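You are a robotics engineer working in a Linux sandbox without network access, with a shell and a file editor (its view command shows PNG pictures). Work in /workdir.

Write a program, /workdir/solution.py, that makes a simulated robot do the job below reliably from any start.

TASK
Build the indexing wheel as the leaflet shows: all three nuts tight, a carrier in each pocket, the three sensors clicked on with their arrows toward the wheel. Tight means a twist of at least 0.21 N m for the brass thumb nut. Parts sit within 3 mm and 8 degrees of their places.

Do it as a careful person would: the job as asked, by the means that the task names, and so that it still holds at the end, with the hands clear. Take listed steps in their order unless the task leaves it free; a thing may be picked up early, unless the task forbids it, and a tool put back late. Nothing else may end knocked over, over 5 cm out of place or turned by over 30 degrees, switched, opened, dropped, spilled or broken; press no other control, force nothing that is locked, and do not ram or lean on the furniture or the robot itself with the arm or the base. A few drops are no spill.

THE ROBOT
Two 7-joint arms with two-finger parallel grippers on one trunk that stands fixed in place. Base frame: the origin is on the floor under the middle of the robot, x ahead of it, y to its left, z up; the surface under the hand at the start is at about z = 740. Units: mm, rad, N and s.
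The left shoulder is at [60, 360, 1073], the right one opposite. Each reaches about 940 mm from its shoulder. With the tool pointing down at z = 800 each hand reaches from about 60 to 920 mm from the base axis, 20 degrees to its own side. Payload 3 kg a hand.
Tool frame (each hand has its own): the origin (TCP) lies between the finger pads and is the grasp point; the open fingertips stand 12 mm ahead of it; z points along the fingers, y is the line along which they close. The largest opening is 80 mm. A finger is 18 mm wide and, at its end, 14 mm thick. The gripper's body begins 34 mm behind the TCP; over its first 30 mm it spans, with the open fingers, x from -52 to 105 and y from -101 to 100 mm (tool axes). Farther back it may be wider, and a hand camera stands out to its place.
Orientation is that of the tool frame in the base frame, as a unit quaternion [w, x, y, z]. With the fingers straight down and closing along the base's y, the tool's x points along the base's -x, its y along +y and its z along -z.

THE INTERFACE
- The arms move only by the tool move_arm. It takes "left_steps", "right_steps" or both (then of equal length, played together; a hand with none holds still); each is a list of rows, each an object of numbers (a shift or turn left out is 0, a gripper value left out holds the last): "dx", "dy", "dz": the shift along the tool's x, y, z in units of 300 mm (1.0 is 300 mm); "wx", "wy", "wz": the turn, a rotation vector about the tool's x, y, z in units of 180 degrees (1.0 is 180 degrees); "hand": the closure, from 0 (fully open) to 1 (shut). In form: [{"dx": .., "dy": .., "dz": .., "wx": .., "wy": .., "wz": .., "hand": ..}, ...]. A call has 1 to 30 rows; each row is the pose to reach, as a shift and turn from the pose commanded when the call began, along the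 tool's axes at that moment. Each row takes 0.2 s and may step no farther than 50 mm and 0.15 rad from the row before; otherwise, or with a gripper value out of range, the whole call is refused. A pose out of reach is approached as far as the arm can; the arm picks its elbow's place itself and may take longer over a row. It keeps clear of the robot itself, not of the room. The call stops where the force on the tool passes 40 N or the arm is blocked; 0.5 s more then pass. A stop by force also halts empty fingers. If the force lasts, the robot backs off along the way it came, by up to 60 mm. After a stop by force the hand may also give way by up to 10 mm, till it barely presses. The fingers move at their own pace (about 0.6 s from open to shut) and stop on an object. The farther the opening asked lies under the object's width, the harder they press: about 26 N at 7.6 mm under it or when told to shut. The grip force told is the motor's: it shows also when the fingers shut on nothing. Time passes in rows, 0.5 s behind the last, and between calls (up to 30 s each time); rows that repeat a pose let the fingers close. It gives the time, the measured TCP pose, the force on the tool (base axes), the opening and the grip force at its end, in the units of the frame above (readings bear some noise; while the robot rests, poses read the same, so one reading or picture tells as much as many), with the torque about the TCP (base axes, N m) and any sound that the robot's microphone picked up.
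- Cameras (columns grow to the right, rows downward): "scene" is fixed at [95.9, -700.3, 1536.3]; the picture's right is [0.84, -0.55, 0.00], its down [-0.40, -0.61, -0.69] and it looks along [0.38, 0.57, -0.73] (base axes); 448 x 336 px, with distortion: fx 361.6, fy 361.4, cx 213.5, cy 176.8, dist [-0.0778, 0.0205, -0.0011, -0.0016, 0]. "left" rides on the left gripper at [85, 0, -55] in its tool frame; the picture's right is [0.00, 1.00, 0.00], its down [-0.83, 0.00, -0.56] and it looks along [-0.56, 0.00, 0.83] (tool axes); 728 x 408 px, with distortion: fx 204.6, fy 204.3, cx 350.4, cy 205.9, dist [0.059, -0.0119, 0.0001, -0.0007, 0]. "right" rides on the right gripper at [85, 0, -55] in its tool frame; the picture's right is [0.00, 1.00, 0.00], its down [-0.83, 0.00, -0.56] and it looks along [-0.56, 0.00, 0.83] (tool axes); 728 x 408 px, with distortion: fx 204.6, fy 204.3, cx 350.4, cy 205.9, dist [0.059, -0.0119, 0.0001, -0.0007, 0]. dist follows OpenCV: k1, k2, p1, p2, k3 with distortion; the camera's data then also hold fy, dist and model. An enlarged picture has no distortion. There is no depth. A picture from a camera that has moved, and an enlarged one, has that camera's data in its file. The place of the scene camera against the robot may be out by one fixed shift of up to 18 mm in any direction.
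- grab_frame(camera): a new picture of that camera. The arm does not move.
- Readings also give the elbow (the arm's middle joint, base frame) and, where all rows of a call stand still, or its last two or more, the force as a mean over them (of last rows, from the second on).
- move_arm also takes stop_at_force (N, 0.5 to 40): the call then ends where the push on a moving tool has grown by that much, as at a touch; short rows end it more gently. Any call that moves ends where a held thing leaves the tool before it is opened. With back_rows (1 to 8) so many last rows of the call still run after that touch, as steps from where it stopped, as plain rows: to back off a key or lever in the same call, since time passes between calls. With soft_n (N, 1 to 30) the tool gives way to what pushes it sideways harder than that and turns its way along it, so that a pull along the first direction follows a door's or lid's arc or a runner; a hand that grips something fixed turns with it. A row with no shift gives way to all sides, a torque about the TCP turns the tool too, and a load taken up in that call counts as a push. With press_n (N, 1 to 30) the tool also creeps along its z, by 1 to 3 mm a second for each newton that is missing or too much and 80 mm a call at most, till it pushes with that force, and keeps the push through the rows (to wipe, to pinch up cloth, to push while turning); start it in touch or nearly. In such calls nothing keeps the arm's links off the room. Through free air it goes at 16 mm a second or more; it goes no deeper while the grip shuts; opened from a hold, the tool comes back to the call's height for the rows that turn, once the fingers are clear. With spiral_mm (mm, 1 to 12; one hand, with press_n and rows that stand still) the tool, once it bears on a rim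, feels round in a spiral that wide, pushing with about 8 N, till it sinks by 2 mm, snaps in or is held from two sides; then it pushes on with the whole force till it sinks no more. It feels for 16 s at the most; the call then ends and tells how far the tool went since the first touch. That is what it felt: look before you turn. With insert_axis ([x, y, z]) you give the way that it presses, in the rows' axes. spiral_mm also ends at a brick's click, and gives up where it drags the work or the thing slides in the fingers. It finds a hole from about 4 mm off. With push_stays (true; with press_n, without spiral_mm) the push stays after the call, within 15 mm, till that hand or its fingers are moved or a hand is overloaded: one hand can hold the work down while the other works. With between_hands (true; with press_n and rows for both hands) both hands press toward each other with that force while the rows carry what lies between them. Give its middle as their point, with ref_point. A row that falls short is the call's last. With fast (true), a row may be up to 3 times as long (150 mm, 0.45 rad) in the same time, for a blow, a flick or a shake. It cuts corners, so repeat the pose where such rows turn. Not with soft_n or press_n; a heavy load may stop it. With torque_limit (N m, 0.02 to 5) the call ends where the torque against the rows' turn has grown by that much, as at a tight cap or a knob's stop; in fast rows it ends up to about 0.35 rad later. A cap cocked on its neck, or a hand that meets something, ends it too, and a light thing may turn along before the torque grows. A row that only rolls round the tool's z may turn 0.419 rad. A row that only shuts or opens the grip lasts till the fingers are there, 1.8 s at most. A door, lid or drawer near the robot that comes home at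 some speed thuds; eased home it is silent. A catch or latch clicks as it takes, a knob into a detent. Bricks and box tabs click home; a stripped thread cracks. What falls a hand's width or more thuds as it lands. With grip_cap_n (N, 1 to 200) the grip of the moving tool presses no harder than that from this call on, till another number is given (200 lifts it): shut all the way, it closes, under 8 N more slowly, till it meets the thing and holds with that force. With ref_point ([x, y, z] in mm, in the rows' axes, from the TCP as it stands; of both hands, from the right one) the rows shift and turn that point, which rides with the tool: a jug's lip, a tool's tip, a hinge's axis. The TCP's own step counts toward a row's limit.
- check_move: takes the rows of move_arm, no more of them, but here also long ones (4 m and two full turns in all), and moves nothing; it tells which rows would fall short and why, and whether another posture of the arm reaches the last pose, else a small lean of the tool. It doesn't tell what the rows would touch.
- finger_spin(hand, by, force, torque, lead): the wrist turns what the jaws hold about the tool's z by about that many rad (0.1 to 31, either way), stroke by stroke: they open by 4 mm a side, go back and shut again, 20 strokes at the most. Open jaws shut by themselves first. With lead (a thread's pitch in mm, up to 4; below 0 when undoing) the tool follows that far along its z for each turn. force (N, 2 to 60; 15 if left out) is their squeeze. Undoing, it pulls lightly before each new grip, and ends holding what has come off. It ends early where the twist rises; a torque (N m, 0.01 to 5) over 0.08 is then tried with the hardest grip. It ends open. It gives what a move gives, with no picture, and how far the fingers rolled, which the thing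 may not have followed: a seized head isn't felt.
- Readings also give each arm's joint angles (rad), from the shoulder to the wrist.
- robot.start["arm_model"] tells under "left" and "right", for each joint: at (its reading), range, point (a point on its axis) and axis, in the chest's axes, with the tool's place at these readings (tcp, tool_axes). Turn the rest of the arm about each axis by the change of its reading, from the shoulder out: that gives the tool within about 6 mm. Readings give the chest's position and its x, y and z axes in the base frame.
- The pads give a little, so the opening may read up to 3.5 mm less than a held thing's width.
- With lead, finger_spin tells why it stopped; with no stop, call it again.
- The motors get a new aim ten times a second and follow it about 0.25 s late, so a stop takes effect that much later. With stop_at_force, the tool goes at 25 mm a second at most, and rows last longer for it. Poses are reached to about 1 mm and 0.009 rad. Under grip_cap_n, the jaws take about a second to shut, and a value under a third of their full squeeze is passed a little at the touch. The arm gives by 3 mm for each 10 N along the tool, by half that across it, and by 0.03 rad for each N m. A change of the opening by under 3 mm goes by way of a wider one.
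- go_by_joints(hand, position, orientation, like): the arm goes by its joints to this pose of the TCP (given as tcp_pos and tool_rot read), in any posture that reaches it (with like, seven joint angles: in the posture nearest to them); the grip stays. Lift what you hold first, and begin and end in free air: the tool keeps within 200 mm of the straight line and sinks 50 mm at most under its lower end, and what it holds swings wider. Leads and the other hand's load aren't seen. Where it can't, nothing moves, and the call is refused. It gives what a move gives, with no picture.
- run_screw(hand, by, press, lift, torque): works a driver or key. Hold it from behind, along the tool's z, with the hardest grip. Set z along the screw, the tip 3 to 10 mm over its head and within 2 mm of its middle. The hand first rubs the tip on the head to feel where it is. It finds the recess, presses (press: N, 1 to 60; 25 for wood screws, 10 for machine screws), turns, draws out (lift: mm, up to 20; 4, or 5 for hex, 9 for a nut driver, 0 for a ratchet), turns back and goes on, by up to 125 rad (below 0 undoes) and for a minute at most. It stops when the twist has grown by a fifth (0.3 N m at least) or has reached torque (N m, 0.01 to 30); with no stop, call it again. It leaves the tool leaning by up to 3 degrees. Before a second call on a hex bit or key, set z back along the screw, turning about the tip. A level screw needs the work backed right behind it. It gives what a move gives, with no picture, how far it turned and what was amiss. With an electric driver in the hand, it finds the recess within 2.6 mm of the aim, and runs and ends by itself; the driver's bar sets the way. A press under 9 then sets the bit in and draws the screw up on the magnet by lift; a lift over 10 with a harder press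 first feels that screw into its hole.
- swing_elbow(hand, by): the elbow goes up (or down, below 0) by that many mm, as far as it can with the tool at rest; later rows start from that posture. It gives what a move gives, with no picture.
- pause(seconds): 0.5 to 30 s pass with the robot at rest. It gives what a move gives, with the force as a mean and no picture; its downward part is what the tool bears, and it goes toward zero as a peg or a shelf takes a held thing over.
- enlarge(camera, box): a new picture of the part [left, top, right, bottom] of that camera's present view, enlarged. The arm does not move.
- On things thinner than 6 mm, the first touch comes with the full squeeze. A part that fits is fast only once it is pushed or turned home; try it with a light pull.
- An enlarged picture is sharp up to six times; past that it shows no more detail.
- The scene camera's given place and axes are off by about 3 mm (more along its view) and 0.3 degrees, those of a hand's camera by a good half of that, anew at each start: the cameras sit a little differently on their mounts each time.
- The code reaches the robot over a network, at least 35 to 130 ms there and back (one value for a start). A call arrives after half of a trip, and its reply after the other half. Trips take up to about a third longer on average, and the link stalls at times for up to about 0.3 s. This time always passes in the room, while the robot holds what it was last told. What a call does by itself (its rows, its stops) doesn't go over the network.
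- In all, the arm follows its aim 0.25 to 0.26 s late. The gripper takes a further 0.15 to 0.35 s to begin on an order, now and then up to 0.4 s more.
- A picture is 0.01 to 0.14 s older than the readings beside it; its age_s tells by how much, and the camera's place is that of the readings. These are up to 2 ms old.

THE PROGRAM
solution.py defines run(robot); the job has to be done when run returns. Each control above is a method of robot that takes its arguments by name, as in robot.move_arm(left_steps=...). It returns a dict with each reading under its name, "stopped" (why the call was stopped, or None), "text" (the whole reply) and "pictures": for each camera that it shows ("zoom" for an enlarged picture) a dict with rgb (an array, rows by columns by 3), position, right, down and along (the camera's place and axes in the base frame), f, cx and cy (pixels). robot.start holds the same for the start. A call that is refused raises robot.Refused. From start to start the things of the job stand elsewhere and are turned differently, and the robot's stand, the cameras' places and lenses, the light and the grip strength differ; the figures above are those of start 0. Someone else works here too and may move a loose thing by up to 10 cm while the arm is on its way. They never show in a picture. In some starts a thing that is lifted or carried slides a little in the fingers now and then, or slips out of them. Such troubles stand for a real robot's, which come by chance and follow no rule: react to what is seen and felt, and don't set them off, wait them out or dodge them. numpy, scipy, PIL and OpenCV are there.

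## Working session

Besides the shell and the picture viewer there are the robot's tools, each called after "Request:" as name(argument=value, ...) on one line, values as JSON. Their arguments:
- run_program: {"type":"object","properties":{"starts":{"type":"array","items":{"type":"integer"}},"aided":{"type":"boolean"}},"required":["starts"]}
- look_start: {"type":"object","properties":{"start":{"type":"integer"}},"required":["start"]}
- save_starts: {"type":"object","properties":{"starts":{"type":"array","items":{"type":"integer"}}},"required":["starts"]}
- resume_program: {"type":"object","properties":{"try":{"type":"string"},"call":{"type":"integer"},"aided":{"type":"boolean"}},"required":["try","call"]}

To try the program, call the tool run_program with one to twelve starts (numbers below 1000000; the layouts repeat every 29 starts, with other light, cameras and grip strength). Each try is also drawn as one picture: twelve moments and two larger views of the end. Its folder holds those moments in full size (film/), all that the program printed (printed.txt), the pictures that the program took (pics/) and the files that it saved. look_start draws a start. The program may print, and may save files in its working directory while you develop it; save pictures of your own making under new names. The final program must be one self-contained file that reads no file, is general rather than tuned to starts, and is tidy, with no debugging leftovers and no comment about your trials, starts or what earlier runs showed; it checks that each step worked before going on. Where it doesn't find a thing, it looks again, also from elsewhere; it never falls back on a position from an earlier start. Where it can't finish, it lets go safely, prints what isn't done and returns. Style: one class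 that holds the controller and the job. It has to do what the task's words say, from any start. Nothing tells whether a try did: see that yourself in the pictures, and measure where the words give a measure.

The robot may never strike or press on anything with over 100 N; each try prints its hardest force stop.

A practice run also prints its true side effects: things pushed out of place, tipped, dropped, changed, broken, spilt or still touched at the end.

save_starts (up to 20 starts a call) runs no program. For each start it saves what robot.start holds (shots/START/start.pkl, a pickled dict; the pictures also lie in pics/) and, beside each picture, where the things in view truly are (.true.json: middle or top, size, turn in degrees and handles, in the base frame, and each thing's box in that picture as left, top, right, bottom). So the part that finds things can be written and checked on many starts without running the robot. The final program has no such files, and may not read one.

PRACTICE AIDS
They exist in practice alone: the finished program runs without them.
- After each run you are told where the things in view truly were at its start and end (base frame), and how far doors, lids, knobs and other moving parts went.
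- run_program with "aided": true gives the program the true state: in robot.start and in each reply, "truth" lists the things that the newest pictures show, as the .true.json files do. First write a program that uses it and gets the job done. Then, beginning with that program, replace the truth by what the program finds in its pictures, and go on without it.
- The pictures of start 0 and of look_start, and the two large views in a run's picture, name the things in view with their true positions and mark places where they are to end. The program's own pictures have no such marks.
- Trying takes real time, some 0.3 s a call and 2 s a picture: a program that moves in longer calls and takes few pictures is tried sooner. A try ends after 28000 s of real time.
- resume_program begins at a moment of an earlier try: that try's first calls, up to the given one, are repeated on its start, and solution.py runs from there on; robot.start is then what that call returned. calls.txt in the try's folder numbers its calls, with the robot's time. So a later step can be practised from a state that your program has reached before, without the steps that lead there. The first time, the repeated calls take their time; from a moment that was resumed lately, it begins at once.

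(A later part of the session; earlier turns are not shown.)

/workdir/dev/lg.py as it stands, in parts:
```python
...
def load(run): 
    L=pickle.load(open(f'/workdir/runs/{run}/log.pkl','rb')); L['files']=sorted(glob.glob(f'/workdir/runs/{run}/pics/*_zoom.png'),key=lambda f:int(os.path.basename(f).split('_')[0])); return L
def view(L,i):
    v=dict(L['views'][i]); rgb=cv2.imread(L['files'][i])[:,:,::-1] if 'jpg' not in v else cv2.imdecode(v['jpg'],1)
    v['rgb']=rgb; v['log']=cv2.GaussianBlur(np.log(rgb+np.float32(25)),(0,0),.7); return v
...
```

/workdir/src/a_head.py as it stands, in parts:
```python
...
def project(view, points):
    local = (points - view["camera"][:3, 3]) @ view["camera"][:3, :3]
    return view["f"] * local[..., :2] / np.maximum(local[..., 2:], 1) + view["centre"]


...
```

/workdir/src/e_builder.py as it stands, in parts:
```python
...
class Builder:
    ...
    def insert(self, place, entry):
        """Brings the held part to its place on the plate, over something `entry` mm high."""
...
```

```bash
cd /workdir && sed -n 1,330p src/e_builder.py
```

```text
# ---------------------------------------------------------------- the controller and the job

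class Builder:
    """A RuntimeError ends one attempt at a step; a LookupError ends the job."""

    def __init__(self, robot):
        self.robot = robot
        self.reading = dict(robot.start)
        self.lens = {hand: dict(f=picture["f"], centre=(picture["cx"], picture["cy"]),
                                size=np.array(picture["rgb"].shape[1::-1]))
                     for hand, picture in robot.start["pictures"].items()}
        self.mount = dict.fromkeys(SIDE, CAMERA_MOUNT)
        self.hand = "left"         # the hand at work; the other one waits out of the way
        self.aim = self.tool()     # its commanded pose, which no reading gives exactly
        self.held = None           # the kind of part that it holds
        self.hold = None           # that part's pose in the tool's frame
        self.squint = np.zeros(3)  # by how much the camera misjudges that pose
        self.plate = None
        self.leaflet = None
        self.sides = {}            # y of the table's left and right edge
        self.loose = []            # (kind, pose) of the parts that lie about
        self.fitted = []           # (kind, pose in the plate's frame) of those that are on
        self.trail = []            # spots where the part last handled may be
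        self.tried = []            # (hand, tool's pose) of this step's grasps so far

    # ------------------------------------------------------------------------------ moving

    def call(self, control, **arguments):
        reply = getattr(self.robot, control)(**arguments)
        self.reading.update(reply)
        self.record(control, arguments, reply)  #dev
        return reply

    def read(self, name):
        return np.array(self.reading[f"{self.hand}_{name}"])

    def tool(self):
        turn = Rotation.from_quat(np.roll(self.read("tool_rot"), -1)).as_rotvec()
        return nudged(np.eye(4), self.read("tcp_pos"), turn)

    def follow(self, poses, stopped):
        """Keeps track of the commanded pose, around which the tool wobbles by a mm or two."""
        tool = self.tool()
        if "row's line" in str(stopped):
            way = poses[-1][:3, 3] - self.aim[:3, 3]
            row = min(poses, key=lambda row: distance(row, tool))
            self.aim = nudged(row, way * (way @ (tool - row)[:3, 3]) / (way @ way + 1e-9))
        elif stopped or distance(tool, poses[-1]) > 7 or angle_between(tool, poses[-1]) > 0.04:
            self.aim = tool
        else:
            self.aim = poses[-1]

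    def play(self, poses, opening=None, **options):
        """Takes the tool through the poses; tells whether it got there without being stopped."""
        for first in range(0, len(poses), 22):
            batch, rows = poses[first:first + 22], []
            for target in batch:
                row = np.r_[apply(np.linalg.inv(self.aim), target[:3, 3]) / 300,
                            turn_between(self.aim, target) / np.pi]
                rows.append(dict(zip(("dx", "dy", "dz", "wx", "wy", "wz"), row.round(7).tolist())))
            if opening is not None:
                rows[0]["hand"] = float(np.clip(1 - opening / FULL_OPENING, 0, 1))
            stopped = self.call("move_arm", **{f"{self.hand}_steps": rows}, **options)["stopped"]
            self.follow(batch, stopped or "press_n" in options)
            if self.held and (self.read("width") < 5 or "left the tool" in str(stopped)):
                kind, self.held = self.held, None
                self.trail = [(self.trail[0] + self.aim[:2, 3]) / 2, self.aim[:2, 3], self.trail[0]]
                raise RuntimeError(f"the {kind} slipped out of the fingers")
            if stopped:
                return False
        return True

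    def move(self, *corners, step=45, opening=None):
        """Moves along straight lines through free air."""
        if not self.play(route(self.hand, self.aim, corners, step), opening):
            raise RuntimeError("the arm was stopped on its way")

    def feel(self, target, step, force):
        """Moves slowly and stops at a touch; tells whether it reached the target."""
        free = self.play(route(self.hand, self.aim, [target], step), stop_at_force=force)
        if free and np.linalg.norm(self.read("contact_force")) < 2.5:
            self.aim = nudged(self.aim, 0.3 * (self.tool() - self.aim)[:3, 3])    # against drift
        return distance(self.tool(), target) < (4 if free else 2)

    def roll(self, angle, **options):
        """Turns the tool about its own axis; tells whether it turned all the way."""
        angles = np.linspace(0, angle, 2 + int(abs(angle) / 0.4))[1:]
        return self.play([self.aim @ pose(yaw=yaw) for yaw in angles], **options)

    def grip(self, opening):
        """Opens or shuts the fingers with the tool at rest, and gives the width that results."""
        self.play([self.aim], opening)
        return self.read("width")

    def go_by_joints(self, target, like):
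        self.call("go_by_joints", hand=self.hand, position=target[:3, 3].tolist(),
                  orientation=np.roll(Rotation.from_matrix(target[:3, :3]).as_quat(), 1).tolist(),
                  like=[float(angle) for angle in like])
        self.follow([target], self.reading["stopped"])

    def settle_elbow(self):
        """Swings the elbow, with the tool at rest, so that it doesn't stand out to the side."""
        wanted = 0.15 - 0.55 * SIDE[self.hand] * azimuth(self.hand, self.aim)
        for _ in range(3):
            joints = self.read("joint angles")
            swing = np.clip(1.2 * (wanted - joints[0]), -0.6, 0.6)
            if abs(swing) < 0.18:
                return
            self.go_by_joints(self.aim, joints + (swing, 0, -swing, 0, 0, 0, 0))
            self.note("settle", wanted, joints[:3], self.read("joint angles")[:3], self.read("elbow")[1])  #dev

    def roomy(self, tool):
        """The nearest pose at this height where the hand can turn clear of leaflet and walls."""
        return placed(tool, min(tool[0, 3], self.leaflet[0, 3] - 70 + (tool[2, 3] - 890) / 2),
                      np.clip(tool[1, 3], self.sides["right"] + 160, self.sides["left"] - 160))

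    def aloft(self, tool):
        """The pose raised so far that the hand and its load pass over all that is on the plate."""
        height = PLATE_Z + 88 + max(FINGERTIP, self.hold[2, 3] if self.held else 0)
        return raised(tool, max(0, height - tool[2, 3]))

    def travel(self, target, opening=None):
        """Goes up, across and down; where a wall may be near, minding the elbow on the way."""
        start, end = self.aloft(self.aim), self.aloft(target)
        corners, side, last = [start, self.roomy(start)], SIDE[self.hand], self.roomy(end)
        if side * target[1, 3] > 130 and side * self.sides[self.hand] < 620:
            for stage in ([placed(end, *self.plate[:2, 3])],
                          [placed(end, last[0, 3], np.clip(last[1, 3], -300, 300))], [last, end]):
                self.move(*corners, *stage, opening=opening)
                self.settle_elbow()
                corners = []
            self.move(target)
        else:
            self.move(*corners, last, end, target, opening=opening)
        tool = self.tool()
        if distance(tool, target) > 9 or angle_between(tool, eased(self.hand, target)) > 0.06:
            raise RuntimeError("the arm fell short of its goal")

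    def withdraw(self):
        """Lifts the open hand off a part, slowly at first."""
        height = max(0, PLATE_Z + 105 - self.aim[2, 3])
        clear, top = raised(self.aim, min(height, 21)), raised(self.aim, height)
        self.feel(clear, 3.5, 15)
        self.move(top)

    def rise(self):
        """Lifts the empty hand, without turning it, to where it clears everything."""
        x, y, z = self.aim[:3, 3]
        above = overlook(self.hand, x, y)
        high = raised(self.aim, max(0, OVERHEAD + 30 - z))
        self.move(placed(high, above[0, 3], y), placed(high, *above[:2, 3]))

    def park(self):
        self.rise()
        self.go_by_joints(tool_pose((660, SIDE[self.hand] * 350, 1220)), (0, 0.14, 0, 1.5, 0, 1.5, 0))

    def use(self, hand):
        if hand != self.hand:
            self.park()
            self.hand = hand
            self.aim = self.tool()

    # ----------------------------------------------------------------------------- looking

    def look(self, box=None):
        """An undistorted view of a part of the hand camera's picture, or of all of it."""
        box = [int(side) for side in box or (0, 0, *self.lens[self.hand]["size"])]
        self.call("pause", seconds=0.5)
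        picture = self.call("enlarge", camera=self.hand, box=box)["pictures"]["zoom"]
        tool = self.tool()
        view = dict(camera=tool @ self.mount[self.hand], tool=tool, opening=self.read("width"),
                    f=picture["f"], centre=np.array([picture["cx"], picture["cy"]]),
                    log=cv2.GaussianBlur(np.log(picture["rgb"] + np.float32(25)), (0, 0), 0.7))
        self.record_view(self.hand, view)  #dev
        return view

    def look_at(self, points, margin):
        """An enlarged view of the points, with a margin in mm around them."""
        lens = self.lens[self.hand]
        camera = self.tool() @ self.mount[self.hand]
        pixels = project(dict(lens, camera=camera), points)
        margin *= lens["f"] / np.linalg.norm(points.mean(0) - camera[:3, 3])
        full = lens["size"]
        size = full * np.clip(((np.ptp(pixels, axis=0) + 2 * margin) / full).max(), 1 / 6, 1)
        corner = np.clip((pixels.min(0) + pixels.max(0) - size) / 2, 0, full - size)
        return self.look([*corner, *(corner + size)])

    def look_at_part(self, kind, place, margin):
        return self.look_at(apply(place, KINDS[kind]["edges"][:, 0]), margin)

    def hidden(self, view, points):
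        return (behind(view, points, self.plate, *PLATE_HALF)
                | behind(view, points, self.leaflet @ LEAFLET_SHEET, *LEAFLET_HALF))

    def find_plate(self):
        """Finds the plate roughly, and gives the wide view that shows it."""
        for x, y in ((430, 0), (560, -40), (480, 80)):
            self.move(tool_pose((x, y, OVERHEAD + 30), 0, 0.15))
            view = self.look()
            self.plate, share = match_plate(view, pose((x + 100, y, PLATE_Z)), 200, 0.25)
            self.note("plate", share, self.plate[:2, 3])  #dev
            if share > 0.5:
                return view
        raise LookupError("the plate is nowhere to be seen")

    def check_plate(self, tool):
        """Measures the plate anew, since it stands loose: from over its middle, turned as `tool`."""
        self.travel(self.aloft(placed(tool, *self.plate[:2, 3]) @ pose((15, 0, 0))))
        view, found, share = self.look(), self.plate, 0
        for span, spin in ((0, 0), (5, 0.05), (120, 0.3)):
            if share < 0.65:
                found, share = max((found, share), match_plate(view, self.plate, span, spin),
                                   key=lambda match: match[1])
        moved = np.linalg.norm(apply(found - self.plate, level(PINS + STUDS, 0)), axis=1).max()
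        self.note("replate", found[:2, 3] - self.plate[:2, 3], turn_between(self.plate, found)[2] * 1000, share, moved, keep=self.plate)  #dev
        if share > 0.5 and moved > 1:
            self.plate = found

    def calibrate(self):
        """Measures the plate's pose and the seat of the hand's camera from views all round."""
        views, side = [], SIDE[self.hand]
        for yaw, lean, aside in ((0, 0.5, -70), (0, 0, 70), (1.57, 0, 0), (2.9, 0, 0),
                                 (2.9, 0.5, 0), (1.57, 0.45, 0)):
            spot = (35, side * aside, 150) if lean else (15, side * aside, 165)
            self.move(pose(self.plate[:3, 3], -side * yaw) @ tool_pose(spot, 0, lean))
            views.append(self.look_at(apply(self.plate, PLATE_EDGES[:, 0]), 8))

        def fitted(x):
            return nudged(self.plate, (*x[:2], 0), (0, 0, x[2])), nudged(CAMERA_MOUNT, x[3:6], x[6:])

        def scene(x):
            plate, mount = fitted(x)
            seats = [dict(view, camera=view["tool"] @ mount) for view in views]
            return [(view, plate_edges(plate, view)) for view in seats]

        x, share = align(scene, [5, 5, 0.03] + [3] * 3 + [0.006] * 3, (14, 10, 7, 5, 3, 2, 2))
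        self.note("cal", self.hand, fitted(x)[0][:2, 3], fitted(x)[0][1, 0] * 1000, x[3:6], x[6:] * 1000, share)  #dev
        if share < 0.5:
            raise LookupError("the plate doesn't look as the leaflet shows it")
        self.plate, self.mount[self.hand] = fitted(x)

    def scan(self):
        """Views from above of the working hand's half of the table."""
        lanes = {"right": ((-140, 0), (-90, -250), (60, -270), (220, -290), (330, -310)),
                 "left": ((190, 0), (290, 290), (160, 270), (10, 240), (-130, 180))}[self.hand]
        self.rise()
        views = []
        for lane in lanes:
            self.move(overlook(self.hand, *(self.plate[:2, 3] + lane)), opening=FULL_OPENING)
            views.append(self.look((130, 10, 570, 256)))
        return views

    def find_surroundings(self, views):
        """Finds the leaflet behind the plate and the two sides of the table."""
        def support(edges, places):
            seen = [in_sight(view, edges[:, 0] + places.mean(0)) for view in views]
            return sum((sweep(view, edges[part], places, 1.5) * part.sum()
                        for view, part in zip(views, seen) if part.sum() > 5), np.zeros(len(places)))

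        x, y = self.plate[:2, 3]
        places = lattice(x + np.arange(150, 300, 3), y + np.arange(-90, 90, 3), [TABLE_Z])
        yaws = np.arange(-10, 11) * 0.02
        scores = np.array([support(apply(pose(yaw=yaw), LEAFLET_EDGES[::2]), places)
                           for yaw in yaws])
        turn, place = np.unravel_index(scores.argmax(), scores.shape)
        self.leaflet = pose(places[place], yaws[turn])
        line = strokes(level([(-200, 0), (400, 0)], 0), 10)
        for hand, side in SIDE.items():
            places = lattice([x], side * np.arange(440, 720, 2), [TABLE_Z])
            scores = support(line, places)
            self.sides[hand] = places[scores.argmax() if scores.max() > 20 else -1, 1] + 10 * side
        self.note("around", self.leaflet[:2, 3] - (x, y), yaws[turn], *self.sides.values())  #dev

    def take_stock(self, views):
        """Renews the list of loose parts wherever these views show the table."""
        places = lattice(self.plate[0, 3] + np.arange(-250, 400, 1.5),
                         np.arange(self.sides["right"], self.sides["left"], 1.5), [TABLE_Z])
        kinds = dict.fromkeys(step[0] for step in STEPS[len(self.fitted):])
        found = find_parts(views, kinds, places, self.hidden)
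        for kind, place in self.loose:
            face = apply(place, KINDS[kind]["face"])
            shown = any((in_sight(view, face) & ~self.hidden(view, face)).all() for view in views)
            if not shown and all(distance(place, other) > 17 for _, other in found):
                found.append((kind, place))
        self.loose = found
        self.note("stock", len(found), [(k, p[:2, 3].round().tolist()) for k, p in found])  #dev

    def survey(self):
        self.use("right")
        wide, views = self.find_plate(), []
        for hand in ("right", "left"):
            self.use(hand)
            self.calibrate()
            views += self.scan()
        self.find_surroundings(views + [wide])
        self.take_stock(views)

    def look_around(self, spot):
        self.travel(overlook(self.hand, *spot), FULL_OPENING)
        return [self.look_at(level(arc(140, spot, corners=9), TABLE_Z), 10)]

    def missing(self, kind):
        """How many parts of the kind are still needed but not known to be anywhere."""
        return (sum(step[0] == kind for step in STEPS[len(self.fitted):])
                - sum(other == kind for other, _ in self.loose))

    def search(self, kind):
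        """Looks for a part where it may have gone, then all over the table."""
        for spot in self.trail:
            self.take_stock(self.look_around(spot))
            if self.missing(kind) <= 0:
                return
        for hand in sorted(SIDE, key=lambda hand: hand != self.hand):
            self.use(hand)
            self.take_stock(self.scan())
            if self.missing(kind) <= 0:
                return
        if all(other != kind for other, _ in self.loose):
            raise LookupError(f"no {kind} is to be seen")

    # ---------------------------------------------------------------------------- planning

    def obstacles(self, without):
        """Points on everything but the part whose pose is `without`."""
        parts = self.loose + [(kind, self.plate @ place) for kind, place in self.fitted]
        return np.vstack([surroundings(self.leaflet, self.sides), apply(self.plate, PLATE_SURFACE)]
                         + [apply(place, SURFACES[kind]) for kind, place in parts
                            if place is not without])
```

```bash
cd /workdir && sed -n 330,610p src/e_builder.py; cat dev/build.py; cat dev/ed.py; cat dev/ik.py
```

```text
                            if place is not without])

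    def plan(self, part, grips, goals):
        """The easiest (effort, hand, grip, width, goal) that takes the part to one of the goals."""
        obstacles = self.obstacles(part)
        at_part, at_goal = (obstacles[np.linalg.norm(obstacles[:, :2] - place[:2, 3], axis=1) < 280]
                            for place in (part, goals[0]))
        picks = []
        for hand, (grip, width) in itertools.product(SIDE, grips):
            tool = part @ grip
            setbacks = sum(2 + 3 * (hand == other) + 5 * (angle_between(tool, earlier) < 0.4)
                           for other, earlier in self.tried if distance(tool, earlier) < 15)
            picks.append((effort(hand, tool, width + 12, at_part) + 0.4 * (hand != self.hand)
                          + setbacks + np.linalg.norm(grip[:2, 3]) / 10, hand, grip, width))
        best = (np.inf, None, None, None, None)
        for picking, hand, grip, width in sorted(picks, key=lambda pick: pick[0]):
            if picking + 1.5 >= best[0]:
                break
            for goal in goals:
                turn = abs(wrist_roll(hand, goal @ grip) - wrist_roll(hand, part @ grip))
                total = picking + effort(hand, goal @ grip, width + 6, at_goal) + 0.1 * turn
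                if total < best[0]:
                    best = (total, hand, grip, width, goal)
        return best

    def free_spot(self, near):
        """Poses, turned every way, at the roomiest spot on the same side of the plate."""
        x, y = self.plate[:2, 3]
        side = 1 if near[1, 3] > y else -1
        spots = lattice(np.arange(435, x + 90, 15), y + side * np.arange(170, 380, 15), [TABLE_Z])
        room, _ = KDTree(self.obstacles(near)[:, :2]).query(spots[:, :2])
        return [pose(spots[room.argmax()], yaw) for yaw in np.radians(range(0, 360, 15))]

    # ---------------------------------------------------------------------------- handling

    def reach(self, kind, part, hand, grip, width):
        """Puts the open fingers around the part, after a look; gives the pose that it saw."""
        self.use(hand)
        self.tried.append((hand, part @ grip))
        self.trail = [part[:2, 3]]
        self.travel(raised(part @ grip, 55), width + 12)
        found, share = refine([self.look_at_part(kind, part, 14)], kind, part, 3)
        self.note("pick", kind, hand, part[:2, 3], found[:2, 3] - part[:2, 3], share, keep=(kind, part))  #dev
        if share < 0.55 or distance(found, part) > 8:
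            raise RuntimeError(f"the {kind} is no longer where it was")
        if not (self.feel(raised(found @ grip, 5), 4, 6) and self.feel(found @ grip, 1, 6)):
            raise RuntimeError(f"something keeps the fingers from the {kind}")
        return found

    def pick(self, kind, part, hand, grip, width):
        """Grips the part, and notes how the camera sees it sit while it hasn't yet been moved."""
        found = self.reach(kind, part, hand, grip, width)
        tool = self.tool()
        held = self.grip(0)
        self.note("grip", float(held), width, tool[:3, 3] - (found @ grip)[:3, 3])  #dev
        if not width - 7 < held < width + 2.5:
            self.grip(width + 12)
            raise RuntimeError(f"the fingers missed the {kind}")
        self.loose = [entry for entry in self.loose if entry[1] is not part]
        hold = np.linalg.inv(tool) @ found
        hold[1, 3] -= (hold @ grip)[1, 3]    # the fingers centre the part
        self.held, self.hold, self.squint = kind, hold, np.zeros(3)
        if self.measure_hold() and angle_between(hold, self.hold) < 0.1:
            self.squint = np.clip(((self.hold - hold) @ grip)[:3, 3], -1.2, 1.2)
        self.hold = nudged(self.hold, -self.squint)

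    def measure_hold(self):
        """Looks how the part sits in the fingers; tells whether that could be seen."""
        place = self.tool() @ self.hold
        view = self.look_at_part(self.held, place, 10)
        if self.hidden(view, apply(place, KINDS[self.held]["face"])).any():
            return False
        hold, share = match_hold(view, self.held, nudged(self.hold, self.squint))
        self.note("hold", hold[:3, 3] - self.squint - self.hold[:3, 3], Rotation.from_matrix(hold[:3, :3] @ self.hold[:3, :3].T).as_rotvec() * 1000, share, keep=(self.held, self.hold))  #dev
        if share > 0.5:
            self.hold = nudged(hold, -self.squint)
        return share > 0.5

    def release(self, opening):
        self.held = None
        self.grip(opening)

    def set_down(self, goal):
        """Puts the held part on the table."""
        target = goal @ np.linalg.inv(self.hold)
        self.travel(raised(target, 40))
        self.trail = [goal[:2, 3]]
        self.feel(raised(target, -2), 3, 4)
        self.release(self.read("width") + 12)

    def put_aside(self):
        """Puts the held part on the table, turned so that it is easiest for the arm."""
        obstacles, grip = self.obstacles(None), np.linalg.inv(self.hold)
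        self.set_down(min(self.free_spot(pose(SHOULDER[self.hand])), key=lambda goal: effort(
            self.hand, raised(goal @ grip, 5), self.read("width") + 12, obstacles)))

    def relay(self, kind, part):
        """Moves a part that can't be taken straight to its place to where there is room."""
        goals = self.free_spot(part)
        cost, *grasp, goal = self.plan(part, top_grips(kind, np.arange(-3, 4) * 0.15, 40), goals)
        self.note("RELAY", kind, cost, grasp[0])  #dev
        if cost < np.inf:
            self.pick(kind, part, *grasp)
            return self.set_down(goal)
        cost, *grasp, goal = self.plan(part, skew_grips(kind), goals)
        if cost == np.inf:
            raise RuntimeError(f"no hand can get at the {kind}")
        self.reach(kind, part, *grasp)
        self.grip(self.grip(0) + 12)

    def lower(self, goal, clear, searching):
        """Feels the held part down to the goal from `clear` mm over it; tells whether it went on."""
        leeway = {"nut": 10.5, "sensor": 1.2, "scanner": 1.2}.get(self.held, 4)
        target = goal @ np.linalg.inv(self.hold)
        if not self.feel(raised(target, clear + 2), 2, 4):
            return False
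        self.note("above", self.tool()[:3, 3] - raised(target, clear + 2)[:3, 3])  #dev
        if self.feel(raised(target, max(clear - 8, 0)), 1.5, 6):
            self.feel(raised(target, -0.8), 3.5, 7)
        short = self.tool()[2, 3] - target[2, 3]
        self.note("lower", self.tool()[:3, 3] - target[:3, 3], self.read("contact_force"), self.reading["stopped"])  #dev
        if short > leeway and searching:
            self.play([self.aim] * 2, press_n=8, spiral_mm=3)
            self.note("SPIRAL", self.tool()[:3, 3] - target[:3, 3], self.read("contact_force"), remarks(self.reading))  #dev
            self.move(raised(placed(self.aim, *target[:2, 3]), 1))
        self.measure_hold()
        miss = np.linalg.inv(goal) @ self.tool() @ self.hold
        self.note("miss", miss[:3, 3], miss[:2, 2] * 1000)  #dev
        return (apply(miss, KINDS[self.held]["edges"][:, 0] * (1, 1, 0))[:, 2].max() < leeway + 2
                and (self.held != "carrier" or np.linalg.norm(miss[:2, 3]) < 1.6))

    def clicked(self):
        """Presses the held sensor home, and tells whether it then stands a light pull."""
        home = self.aim
        self.feel(raised(home, -8), 1, 12)
        self.note("press", self.tool()[:3, 3] - home[:3, 3], self.read("contact_force"), self.reading["stopped"])  #dev
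        home = self.tool()
        self.feel(raised(home, 5), 0.6, 3)
        self.note("pull", self.tool()[:3, 3] - home[:3, 3], self.read("contact_force"), self.reading["stopped"])  #dev
        if self.tool()[2, 3] > home[2, 3] + 2:
            return False
        self.feel(raised(home, -5), 1, 8)
        return True

    def insert(self, place, entry):
        """Brings the held part to its place on the plate, over something `entry` mm high."""
        clear = entry - place[2, 3]
        for attempt in range(4):
            self.check_plate(self.plate @ place @ np.linalg.inv(self.hold))
            self.travel(raised(self.plate @ place @ np.linalg.inv(self.hold), clear + 14))
            if not self.measure_hold() or self.hold[2, 2] > -np.cos(0.2):
                raise RuntimeError(f"the {self.held} sits askew in the fingers")
            if self.lower(self.plate @ place, clear, searching=self.held != "rail" or attempt > 1):
                if self.held not in ("sensor", "scanner") or self.clicked():
                    return
            self.note("AGAIN")  #dev
            self.feel(raised(self.aim, 25), 4, 12)
        raise RuntimeError(f"the {self.held} would not go on")

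    def snug(self):
        """Turns the held nut on in small steps, and gives the greatest steady twist."""
        twists, greatest = [0, 0], 0
        while len(twists) < 14 and greatest < FIRM:
            self.roll(0.05)
            twists.append(self.read("wrist_torque")[2])
            greatest = max(greatest, np.median(twists[-3:]))
        self.note("snug", greatest, np.array(twists[2:]))  #dev
        return greatest

    def tighten(self, seat):
        """Screws the nut down by half turns; `seat` is where the TCP ends on the tight nut."""
        side, flat = SIDE[self.hand], np.pi / 6
        rise, yaw = self.aim[2, 3] - seat[2], heading(self.aim)
        yaw += flat * round(wrap(azimuth(self.hand, self.aim) + np.pi * (2 - side) / 4 - yaw) / flat)
        twists = []
        for stroke in range(30):
            self.release(40)
            start = tool_pose(seat + (0, 0, max(0.5, rise - stroke * PITCH / 2)), yaw)
            self.roll(side * (wrist_roll(self.hand, self.aim) - wrist_roll(self.hand, start)))
            self.move(start)
            if self.grip(0) < 24:
                self.grip(40)
                raise RuntimeError("the nut came off its thread")
            if not self.roll(np.pi, torque_limit=0.2):
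                twists.append(self.snug())
                if twists[-1] > FIRM or sum(twist > TIGHT for twist in twists) > 1:
                    self.note("tight", stroke, rise, self.tool()[:3, 3] - seat)  #dev
                    return
        raise LookupError("the nut turns without getting tight")

    def inspect(self, kind, place):
        """Looks, from more than one side if need be, whether the part sits in its place."""
        above = self.aim
        for turn in np.copysign((0, 0.7, 1.4), SIDE[self.hand] * wrist_roll(self.hand, above)):
            if turn:
                self.check_plate(above)
                self.travel(above @ pose(yaw=turn))
            goal = self.plate @ place
            found, share = refine([self.look_at_part(kind, goal, 12)], kind, goal, 2)
            self.note("inspect", found[:2, 3] - goal[:2, 3], turn_between(goal, found)[2], share, keep=(kind, goal))  #dev
            if share > 0.5 and distance(found, goal) < 3:
                return
        raise RuntimeError(f"the {kind} is not in its place")

    # ----------------------------------------------------------------------------- the job

    def fit(self, kind, place, entry, slide):
        """One attempt at a step of the leaflet; tells whether the step is now done."""
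        parts = [part for other, part in self.loose if other == kind]
        if not parts:
            return False
        goals = [self.plate @ place @ pose((0, 0, slide), yaw)
                 for yaw in np.radians(range(0, 360, KINDS[kind]["period"] or 15))]
        plan, part = min(((self.plan(part, top_grips(kind), goals), part) for part in parts),
                         key=lambda option: option[0][0])
        if plan[0] == np.inf:
            self.relay(kind, part)
            return False
        _, hand, grip, width, goal = plan
        self.note("plan", kind, hand, plan[0], heading(part @ grip), heading(goal @ grip))  #dev
        place = raised(np.linalg.inv(self.plate) @ goal, -slide)
        self.pick(kind, part, hand, grip, width)
        self.insert(raised(place, slide), entry)
        self.trail = [goal[:2, 3]]
        if kind == "nut":
            self.tighten((self.plate @ place @ grip)[:3, 3])
        self.release(width + 6)
        self.withdraw()
        self.inspect(kind, place)
        self.fitted.append((kind, place))
        return True

    def clear_hand(self):
        if self.held:
            self.put_aside()
        self.withdraw()

    def complete(self, kind, *step):
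        """Does a step of the leaflet, sorting out after each attempt that didn't finish it."""
        self.trail, self.tried = [], []
        trouble = f"the {kind} can't be taken to its place"
        for attempt in range(14):
            try:
                if attempt:
                    self.clear_hand()
                    self.search(kind)
                if self.fit(kind, *step):
                    return
            except (RuntimeError, self.robot.Refused) as error:
                trouble = str(error)
                self.note("TROUBLE", trouble, self.tool()[:3, 3])  #dev
        raise LookupError(trouble)

    def build(self):
        troubles = (LookupError, RuntimeError, self.robot.Refused)
        try:
            if self.leaflet is None:  #dev
                self.survey()  #dev
            #final self.survey()
            for step in STEPS:
                if step is not STEPS[len(self.fitted)]: continue  #dev
                self.snapshot()  #dev
                self.complete(*step)
        except troubles as error:
            self.note("GAVEUP", traceback.format_exc()[-400:].replace("\n", "|"))  #dev
            print(f"Stopped: {error}. Not done:", ", ".join(s[0] for s in STEPS[len(self.fitted):]))
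        for _ in range(3):
            try:
                self.clear_hand()
                return self.park()
            except troubles as error:
                print(f"The {self.hand} hand is not yet clear: {error}")


def run(robot):
    Builder(robot).build()
"""build.py [final] [stop=N] [resume=RUN:STEP] [exp=file]"""
import sys,glob,pickle,base64,re
opt=dict((a.split('=')+[1])[:2] for a in sys.argv[1:])
src=''.join(open(f).read() for f in sorted(glob.glob('/workdir/src/*.py')))
if 'final' in opt:
    src=''.join(l for l in src.splitlines(True) if not l.rstrip().endswith('#dev'))
    src=re.sub(r'#final ?','',src)
else:
    res=None
    if 'resume' in opt:
        r,k=opt['resume'].split(':'); c,st=pickle.load(open(f'/workdir/runs/{r}/log.pkl','rb'))['snaps'][int(k)]
        res=base64.b64encode(pickle.dumps(st)).decode(); print('resume at call',c)
    src+=f"\nSTOP_AT={opt.get('stop')}\nRESUME={res!r}\n"+open('/workdir/dev/tail.py').read()
    if 'exp' in opt: src+=open(opt['exp']).read()
open(opt.get('out','/workdir/solution.py'),'w').write(src)
compile(src,'s','exec'); print(len(src.splitlines()),'lines')
class Ed:
    def __init__(s,n): s.p=f'/workdir/src/{n}.py'; s.s=open(s.p).read()
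    def rep(s,a,b,n=1):
        assert s.s.count(a)==n,(s.s.count(a),a); s.s=s.s.replace(a,b); s.save()
    def cut(s,a,b,new):
        assert s.s.count(a)==1,(s.s.count(a),a); i=s.s.index(a); j=s.s.index(b,i) if b else len(s.s); s.s=s.s[:i]+new+s.s[j:]; s.save()
    def save(s): open(s.p,'w').write(s.s)
A,B,C,D,E=[Ed(n) for n in ('a_head','b_model','c_kinds','d_find','e_builder')]
import sys; sys.path.insert(0,'/workdir/dev')
from q7 import *
AM={h:{k:np.array(v,float) for k,v in m.items()} for h,m in pickle.load(open('/workdir/shots/0/start.pkl','rb'))['arm_model'].items() if h in SIDE}
def fk(h,q):
    m=AM[h]; Rs=Rotation.from_rotvec(m['axis']*(q-m['at'])[:,None]).as_matrix(); R=np.eye(3); t=np.array([0,0,1073.]); P=[];A=[]
    for k in range(7):
        P.append(R@m['point'][k]+t); A.append(R@m['axis'][k]); t=t+R@(m['point'][k]-Rs[k]@m['point'][k]); R=R@Rs[k]
    T=np.eye(4); T[:3,:3]=R@m['tool_axes'].T; T[:3,3]=R@m['tcp']+t
    return T,np.array(P),np.array(A)
def step(h,q,target,W=np.ones(7),gain=0,home=None,n=4):
    for k in range(n):
        T,P,A=fk(h,q); e=np.r_[(target-T)[:3,3]/1000,T[:3,:3]@turn_between(T,target)]
        J=np.vstack([np.cross(A,T[:3,3]-P).T/1000,A.T]); Ji=(W[:,None]*J.T)@np.linalg.inv((J*W)@J.T+1e-6*np.eye(6))
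        q=q+Ji@e*(.5 if k==0 else 1)
        if gain and k==0: q=q+gain*(np.eye(7)-Ji@J)@(home-q)
    return q
if __name__=='__main__':
  S=[]
  for d in sorted(glob.glob('runs/018*'))[:6]:
    L=pickle.load(open(d+'/log.pkl','rb')); prev=None
    for c,a,r,t in L['calls']:
        if 'left_tcp_pos' not in r: continue
        h='left' if 'left_steps' in a else 'right'
        if c=='move_arm' and prev and len(a)==1 and not r['stopped']:
            rows=route(h,toolof(prev,h),[toolof(r,h)],45)
            if len(rows)==a[h+'_steps']>2: S.append((h,np.array(prev[h+'_joint angles']),rows,np.array(r[h+'_joint angles'])))
        prev=r
  print(len(S))
  def ev(**k):
    E=[]
    for h,q,rows,q1 in S[::2]:
        for T in rows: q=step(h,q,T,**k)
        E.append(np.r_[q[0]-q1[0],(fk(h,q)[1][3]-fk(h,q1)[1][3])[1]])
    return np.percentile(np.abs(E),[50,90,100],axis=0).T.ravel()
  print(ev()); print(ev(gain=.01,home=AM['left']['range'].mean(1)))
```

```bash
cd /workdir; ls dev runs | head -150; nproc
```

```text
dev:
base0.py
build.py
c1.py
cal.py
cal009.pkl
cal2.py
cal3.py
calls.py
ed.py
ef.py
feat.py
feat2.py
h1.py
h2.py
ik.py
lg.py
mont.py
n.sh
ortho.py
p1.py
p2.py
q7.py
r1.py
s1.py
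s2.py
s3.py
s4.py
show.py
st.py
stats.py
survey_body.py
t1.py
tail.py
tile.py
tri.py
x1.py
x2.py
x3.py
x4.py
x4v.py
x5.py
x6.py
x7.py
y1.py

runs:
002_start1
004_start1
005_start1
006_start1
007_start1
008_start19
009_start0
009_start10
009_start12
009_start14
009_start20
009_start7
010_start0
010_start12
010_start7
011_start0
012_start0
012_start1
012_start10
012_start12
012_start2
012_start20
012_start21
012_start26
012_start3
012_start4
012_start5
012_start7
013_start0
014_start0
015_start3
016_start3
017_start0
018_start10
018_start11
018_start12
018_start13
018_start2
018_start20
018_start26
018_start3
018_start6
018_start7
018_start8
018_start9
019_start10
019_start11
020_start11
021_start11
022_start0
022_start11
022_start20
022_start26
022_start7
022_start9
2
```

```bash
cd /workdir && cat dev/tail.py; cat dev/y1.py; cat dev/x7.py; cat dev/p1.py; cat dev/q7.py; cat dev/n.sh; cat dev/lg.py
```

```text
import pickle, time, traceback, base64, copy, re
np.set_printoptions(precision=2, suppress=True, linewidth=200)
LOG = dict(calls=[], views=[], notes=[], snaps={}, keep=[])
STATE_KEYS = None
def remarks(reply):
    return " | ".join(l for l in reply["text"].split("\n") if l and not re.match(r"(t:|left_|right_|chest |stopped:|(left|right) joints allow)", l))
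def _record(self, control, arguments, reply):
    LOG["calls"].append((control, {k: (len(v) if k.endswith("steps") else v) for k, v in arguments.items()},
                         {k: v for k, v in reply.items() if k not in ("pictures", "text")}, remarks(reply)))
    r = remarks(reply)
    if control == "move_arm" and ("reach" in r or "thud" in r or "leant" in r or (reply["stopped"] and "stop_at_force" not in arguments and "press_n" not in arguments and "torque_limit" not in arguments) or "crack" in r):
        self.note("REMARK", reply["stopped"], r[:300])
def _record_view(self, hand, view):
    LOG["views"].append(dict({k: v for k, v in view.items() if k != "log"}, hand=hand, call=len(LOG["calls"])))
def _note(self, *a, keep=None):
    s = " ".join(f"{x:.2f}" if isinstance(x, float) else str(x) for x in a)
    LOG["notes"].append(f"c{len(LOG['calls'])} v{len(LOG['views'])-1} t{self.reading['t']:.0f} #{len(self.fitted)} {s}")
    if keep is not None: LOG["keep"].append((a[0], len(LOG["views"]) - 1, keep))
def _snapshot(self):
    LOG["snaps"][len(self.fitted)] = (len(LOG["calls"]), copy.deepcopy({k: v for k, v in vars(self).items() if k not in ("robot",)}))
    if STOP_AT is not None and len(self.fitted) >= STOP_AT: raise KeyboardInterrupt
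Builder.record, Builder.record_view, Builder.note, Builder.snapshot = _record, _record_view, _note, _snapshot
def run(robot):
    t = time.time()
    if RESUME:
        b = Builder.__new__(Builder); vars(b).update(pickle.loads(base64.b64decode(RESUME))); b.robot = robot
        b.reading.update(robot.start)
    else:
        b = Builder(robot)
    try:
        EXPERIMENT(b) if "EXPERIMENT" in globals() else b.build()
    except KeyboardInterrupt:
        pass
    except BaseException:
        b.note("CRASH", traceback.format_exc()); print(traceback.format_exc()[-300:])
    for v in LOG["snaps"].values(): v[1]["reading"].pop("pictures", None)
    pickle.dump(LOG, open("log.pkl", "wb"))
    open("notes.txt", "w").write("\n".join(LOG["notes"]) + "\n")
    print("fitted", len(b.fitted), "sim", round(b.reading["t"]), "real", round(time.time() - t), [n.split()[3] + n.split()[4] for n in LOG["notes"] if n.split()[4].isupper()][:20])
import sys,time; sys.path.insert(0,'/workdir/dev')
from lg import *
ims=[]
for s in sys.argv[1:]:
    L=load(f'022_start{s}'); 
    if not L['snaps']: continue
    b=Builder.__new__(Builder); vars(b).update(L['snaps'][0][1])
    for kind,spot,i in L['drops']:
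        v=view(L,i); t=time.time(); SCORES.clear()
        places=np.vstack([lattice(b.plate[0,3]+np.arange(-250,400,2),np.arange(-678,550,2),[TABLE_Z]),apply(b.plate,lattice(np.arange(-110,111,2),np.arange(-104,105,2),[0]))])
        places=places[KDTree([p[:3,3] for k,p in b.loose]).query(places)[0]>17]
        sp=suspects([v],kind,places,b.hidden); sc=list(SCORES)
        print(s,i,kind,round(time.time()-t,1),[(x.round().tolist(),round(float(c),2)) for x,c in zip(sp,sc)])
        e=None
        if sp:
            P,q=match_stray([v],kind,sp[0]); e=apply(P,visible_edges(kind,P,v)); print('    ',str(SCORES[-1]).replace('np.float64',''))
        im=draw(v,e)[:,160:569].copy(); cv2.putText(im,f'{s}:{i} {kind}',(3,24),0,.9,(0,255,255),2); ims.append(cv2.resize(im,(270,270),interpolation=cv2.INTER_AREA))
ims+=[ims[0]*0]*(-len(ims)%7)
cv2.imwrite('/workdir/v/a.png',np.vstack([np.hstack(ims[i:i+7]) for i in range(0,len(ims),7)]))

def EXPERIMENT(b):
    b.survey(); rng=np.random.default_rng(int(b.plate[0,3]))
    LOG['drops']=[]
    for kind,onplate in (('spacer',0),('carrier',0),('sensor',0),('scanner',0),('nut',0),('carrier',0),('sensor',1),('spacer',1)):
      try:
        parts=[p for k,p in b.loose if k==kind and p[2,3]==TABLE_Z]
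        best=(np.inf,)
        for part in parts:
            spot=b.free_spot(part)[0][:3,3] if not onplate else apply(b.plate,(-60,0,0) if kind=='sensor' else (0,55,0))
            for hand in SIDE:
                for grip,w in top_grips(kind):
                    e=effort(hand,part@grip,w+12,b.obstacles(part))+3*(SIDE[hand]*part[1,3]<0)
                    if e<best[0]: best=(e,part,hand,grip,w,spot)
        e,part,hand,grip,w,spot=best
        b.pick(kind,part,hand,grip,w)
        az=azimuth(hand,pose(spot)); h={'carrier':52,'nut':70}.get(kind,36)+25*onplate
        b.travel(tool_pose(spot+(0,0,150),az,0.3))
        b.move(tool_pose(spot+(0,0,150),az,0.95),tool_pose(spot+(0,0,h),az,0.95))
        b.release(70); b.move(raised(b.aim,150))
        b.note('dropped',kind,spot,np.arccos(-b.tool()[2,2]))
        b.look_around(spot[:2]); LOG['drops'].append((kind,spot,len(LOG['views'])-1))
        b.loose.append((kind,pose(spot+(0,0,.01))))
      except RuntimeError as e: b.note('TROUBLE',e); b.clear_hand()
    b.loose=[e for e in b.loose if e[1][2,3]==TABLE_Z]
    for hand in sorted(SIDE,key=lambda h:h!=b.hand): b.use(hand); b.scan()
    b.snapshot()
import sys,time,json,glob,pickle; sys.path.insert(0,'.'); sys.path.insert(0,'dev')
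from solution import *
for d in sys.argv[1:]:
    S=pickle.load(open(d+'/log.pkl','rb'))['snaps'][0][1]
    b=Builder.__new__(Builder); P=S['plate']['right'] if isinstance(S['plate'],dict) else S['plate']; P[2,3]=PLATE_Z
    b.plate=P; b.leaflet=S['leaflet']; b.sides=S['sides'] if isinstance(S['sides'],dict) else dict(right=S['sides'][0],left=S['sides'][1])
    b.fitted=[]; b.hand='left'; b.tried=[]; b.loose=S['loose']
    t0=time.time(); o=[]
    for kind,place,entry,slide in STEPS:
        parts=[p for k,p in b.loose if k==kind]
        goals=[P@place@pose((0,0,slide),yaw) for yaw in np.radians(range(0,360,KINDS[kind]["period"] or 15))]
        plan,part=min(((b.plan(p,top_grips(kind),goals),p) for p in parts),key=lambda o:o[0][0])
        if plan[0]==np.inf:
            r=b.plan(part,top_grips(kind,np.arange(-3,4)*.15,40),b.free_spot(part)); r=r if r[0]<np.inf else b.plan(part,skew_grips(kind),b.free_spot(part)); o.append(f'{kind[:4]}:RELAY{r[0]:.0f}{part[:2,3].round()}')
        else:
            _,h,g,w,G=plan
            o.append(f'{kind[:2]}:{h[0]}{plan[0]:.0f}/{clearances(part@g,w+12,b.obstacles(part)).min():.0f}/{clearances(G@g,w+6,b.obstacles(part)).min():.0f}')
        b.loose=[e for e in b.loose if e[1] is not part]; b.fitted.append((kind,place))
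    print(d[-7:],round(time.time()-t0),' '.join(o),flush=True)
import sys; sys.path.insert(0,'/workdir/dev')
from lg import *
def toolof(r,h): return nudged(np.eye(4),r[h+'_tcp_pos'],Rotation.from_quat(np.roll(r[h+'_tool_rot'],-1)).as_rotvec())
if __name__=='__main__':
  D={'left':[],'right':[]}
  for d in sorted(glob.glob(f'runs/{sys.argv[1]}*')):
    L=pickle.load(open(d+'/log.pkl','rb')); last={}
    for i,(c,a,r,t) in enumerate(L['calls']):
        if c not in('move_arm','go_by_joints'): continue
        h='left' if 'left_steps' in a or a.get('hand')=='left' else 'right'
        q=np.array(r[h+'_joint angles']); T=toolof(r,h); w=wrist_roll(h,T); D[h].append((w,q[6]+.785,azimuth(h,T)))
        if q[6]>1.9 or q[6]<-3.4 or (c=='move_arm' and abs(q[0]-.15+.55*SIDE[h]*azimuth(h,T))>.75 and abs(q[0]-last.get(h,q[0]))>.4) or (h=='left' and r['left_elbow'][1]>402): print(d[14:],i+1,c[:2],h[0],a.get(h+'_steps'),T[:3,3].round(),'roll %.2f az %.2f'%(w,azimuth(h,T)),q,round(r[h+'_elbow'][1]))
        last[h]=q[0]
  for h in D:
    x=np.array(D[h]); print(h,np.percentile(x[:,1]-x[:,0],[0,1,10,50,90,99,100]))
#!/bin/bash
# n.sh run pattern
grep -E "$2" runs/$1/notes.txt | sed -E 's/stopped in row ([0-9]+) \((left|right) hand\):/@\1/g; s/the force on the tool changed by as much as was asked; the commanded pose now lies on the row.s line, as far along as the tool got/TOUCH/g; s/; the commanded pose is now the measured one//g; s/ t[0-9]+ / /; s/\[.stopped.*$//; s/ +/ /g' | cut -c1-${3:-190}
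import sys,pickle,glob,os; sys.path.insert(0,'/workdir')
exec(''.join(open(f).read() for f in sorted(glob.glob('/workdir/src/*.py'))))
np.set_printoptions(precision=2,suppress=True,linewidth=200)
def load(run): 
    L=pickle.load(open(f'/workdir/runs/{run}/log.pkl','rb')); L['files']=sorted(glob.glob(f'/workdir/runs/{run}/pics/*_zoom.png'),key=lambda f:int(os.path.basename(f).split('_')[0])); return L
def view(L,i):
    v=dict(L['views'][i]); rgb=cv2.imread(L['files'][i])[:,:,::-1] if 'jpg' not in v else cv2.imdecode(v['jpg'],1)
    v['rgb']=rgb; v['log']=cv2.GaussianBlur(np.log(rgb+np.float32(25)),(0,0),.7); return v
def draw(v,edges=None,label=''):
    im=v['rgb'][:,:,::-1].copy()
    if edges is not None:
        for p,s in zip(project(v,edges[:,0]),in_sight(v,edges[:,0])): cv2.circle(im,tuple(np.rint(p*8).astype(int).tolist()),10,(0,255,0) if s else (0,0,255),-1,cv2.LINE_AA,3)
    cv2.putText(im,label,(3,24),0,.9,(0,255,255),2); return im
def tile(ims,cols,sc,out='/workdir/v/a.png'):
    ims=[cv2.resize(i,(int(728*sc),int(409*sc)),interpolation=cv2.INTER_AREA) for i in ims]
    ims+=[ims[0]*0]*(-len(ims)%cols)
    cv2.imwrite(out,np.vstack([np.hstack(ims[i:i+cols]) for i in range(0,len(ims),cols)]))
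if __name__=='__main__':
    ims=[]
    for a in sys.argv[3:]:
        if 'start' in a: L=load(a); r=a
        else: ims.append(draw(view(L,int(a)),label=r[9:]+':'+a))
    tile(ims,int(sys.argv[1]),float(sys.argv[2]))
```

```bash
cd /workdir && cat > dev/y2.py <<'EOF'
import sys,time; sys.path.insert(0,'/workdir/dev')
from lg import *
ims=[]
for s in (7,9,20,26):
    L=load(f'022_start{s}')
    for kind,spot,i in L['drops']:
        if kind!='carrier': continue
        v=view(L,i); p=project(v,spot+(0,0,18)).round().astype(int)
        im=v['rgb'][max(0,p[1]-70):p[1]+70,p[0]-70:p[0]+70,::-1]
        ims.append(cv2.resize(im,(360,360),interpolation=cv2.INTER_CUBIC))
ims+=[ims[0]*0]*(-len(ims)%4)
cv2.imwrite('/workdir/v/a.png',np.vstack([np.hstack(ims[i:i+4]) for i in range(0,len(ims),4)]))
EOF
python3 dev/y2.py; dev/n.sh 022_start7 'pick carrier|dropped'; cp v/a.png v/b.png
```

```text
c89 v24 #0 dropped spacer [ 435. -329.99 740. ] 0.94
c95 v26 #0 pick carrier right [ 296.08 -136.59] [ 0.2 -0.47] 0.83
c104 v27 #0 dropped carrier [ 555. -254.99 740. ] 0.95
c119 v30 #0 dropped sensor [ 525. -344.99 740. ] 0.94
c165 v35 #0 dropped nut [480. 325.01 740. ] 0.94
c176 v37 #0 pick carrier right [ 409.4 -454.35] [0.39 0.09] 0.79
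c200 v40 #0 dropped sensor [440.08 19.91 785.7 ] 0.95
c215 v43 #0 dropped spacer [499.99 75.01 785.7 ] 0.73
```

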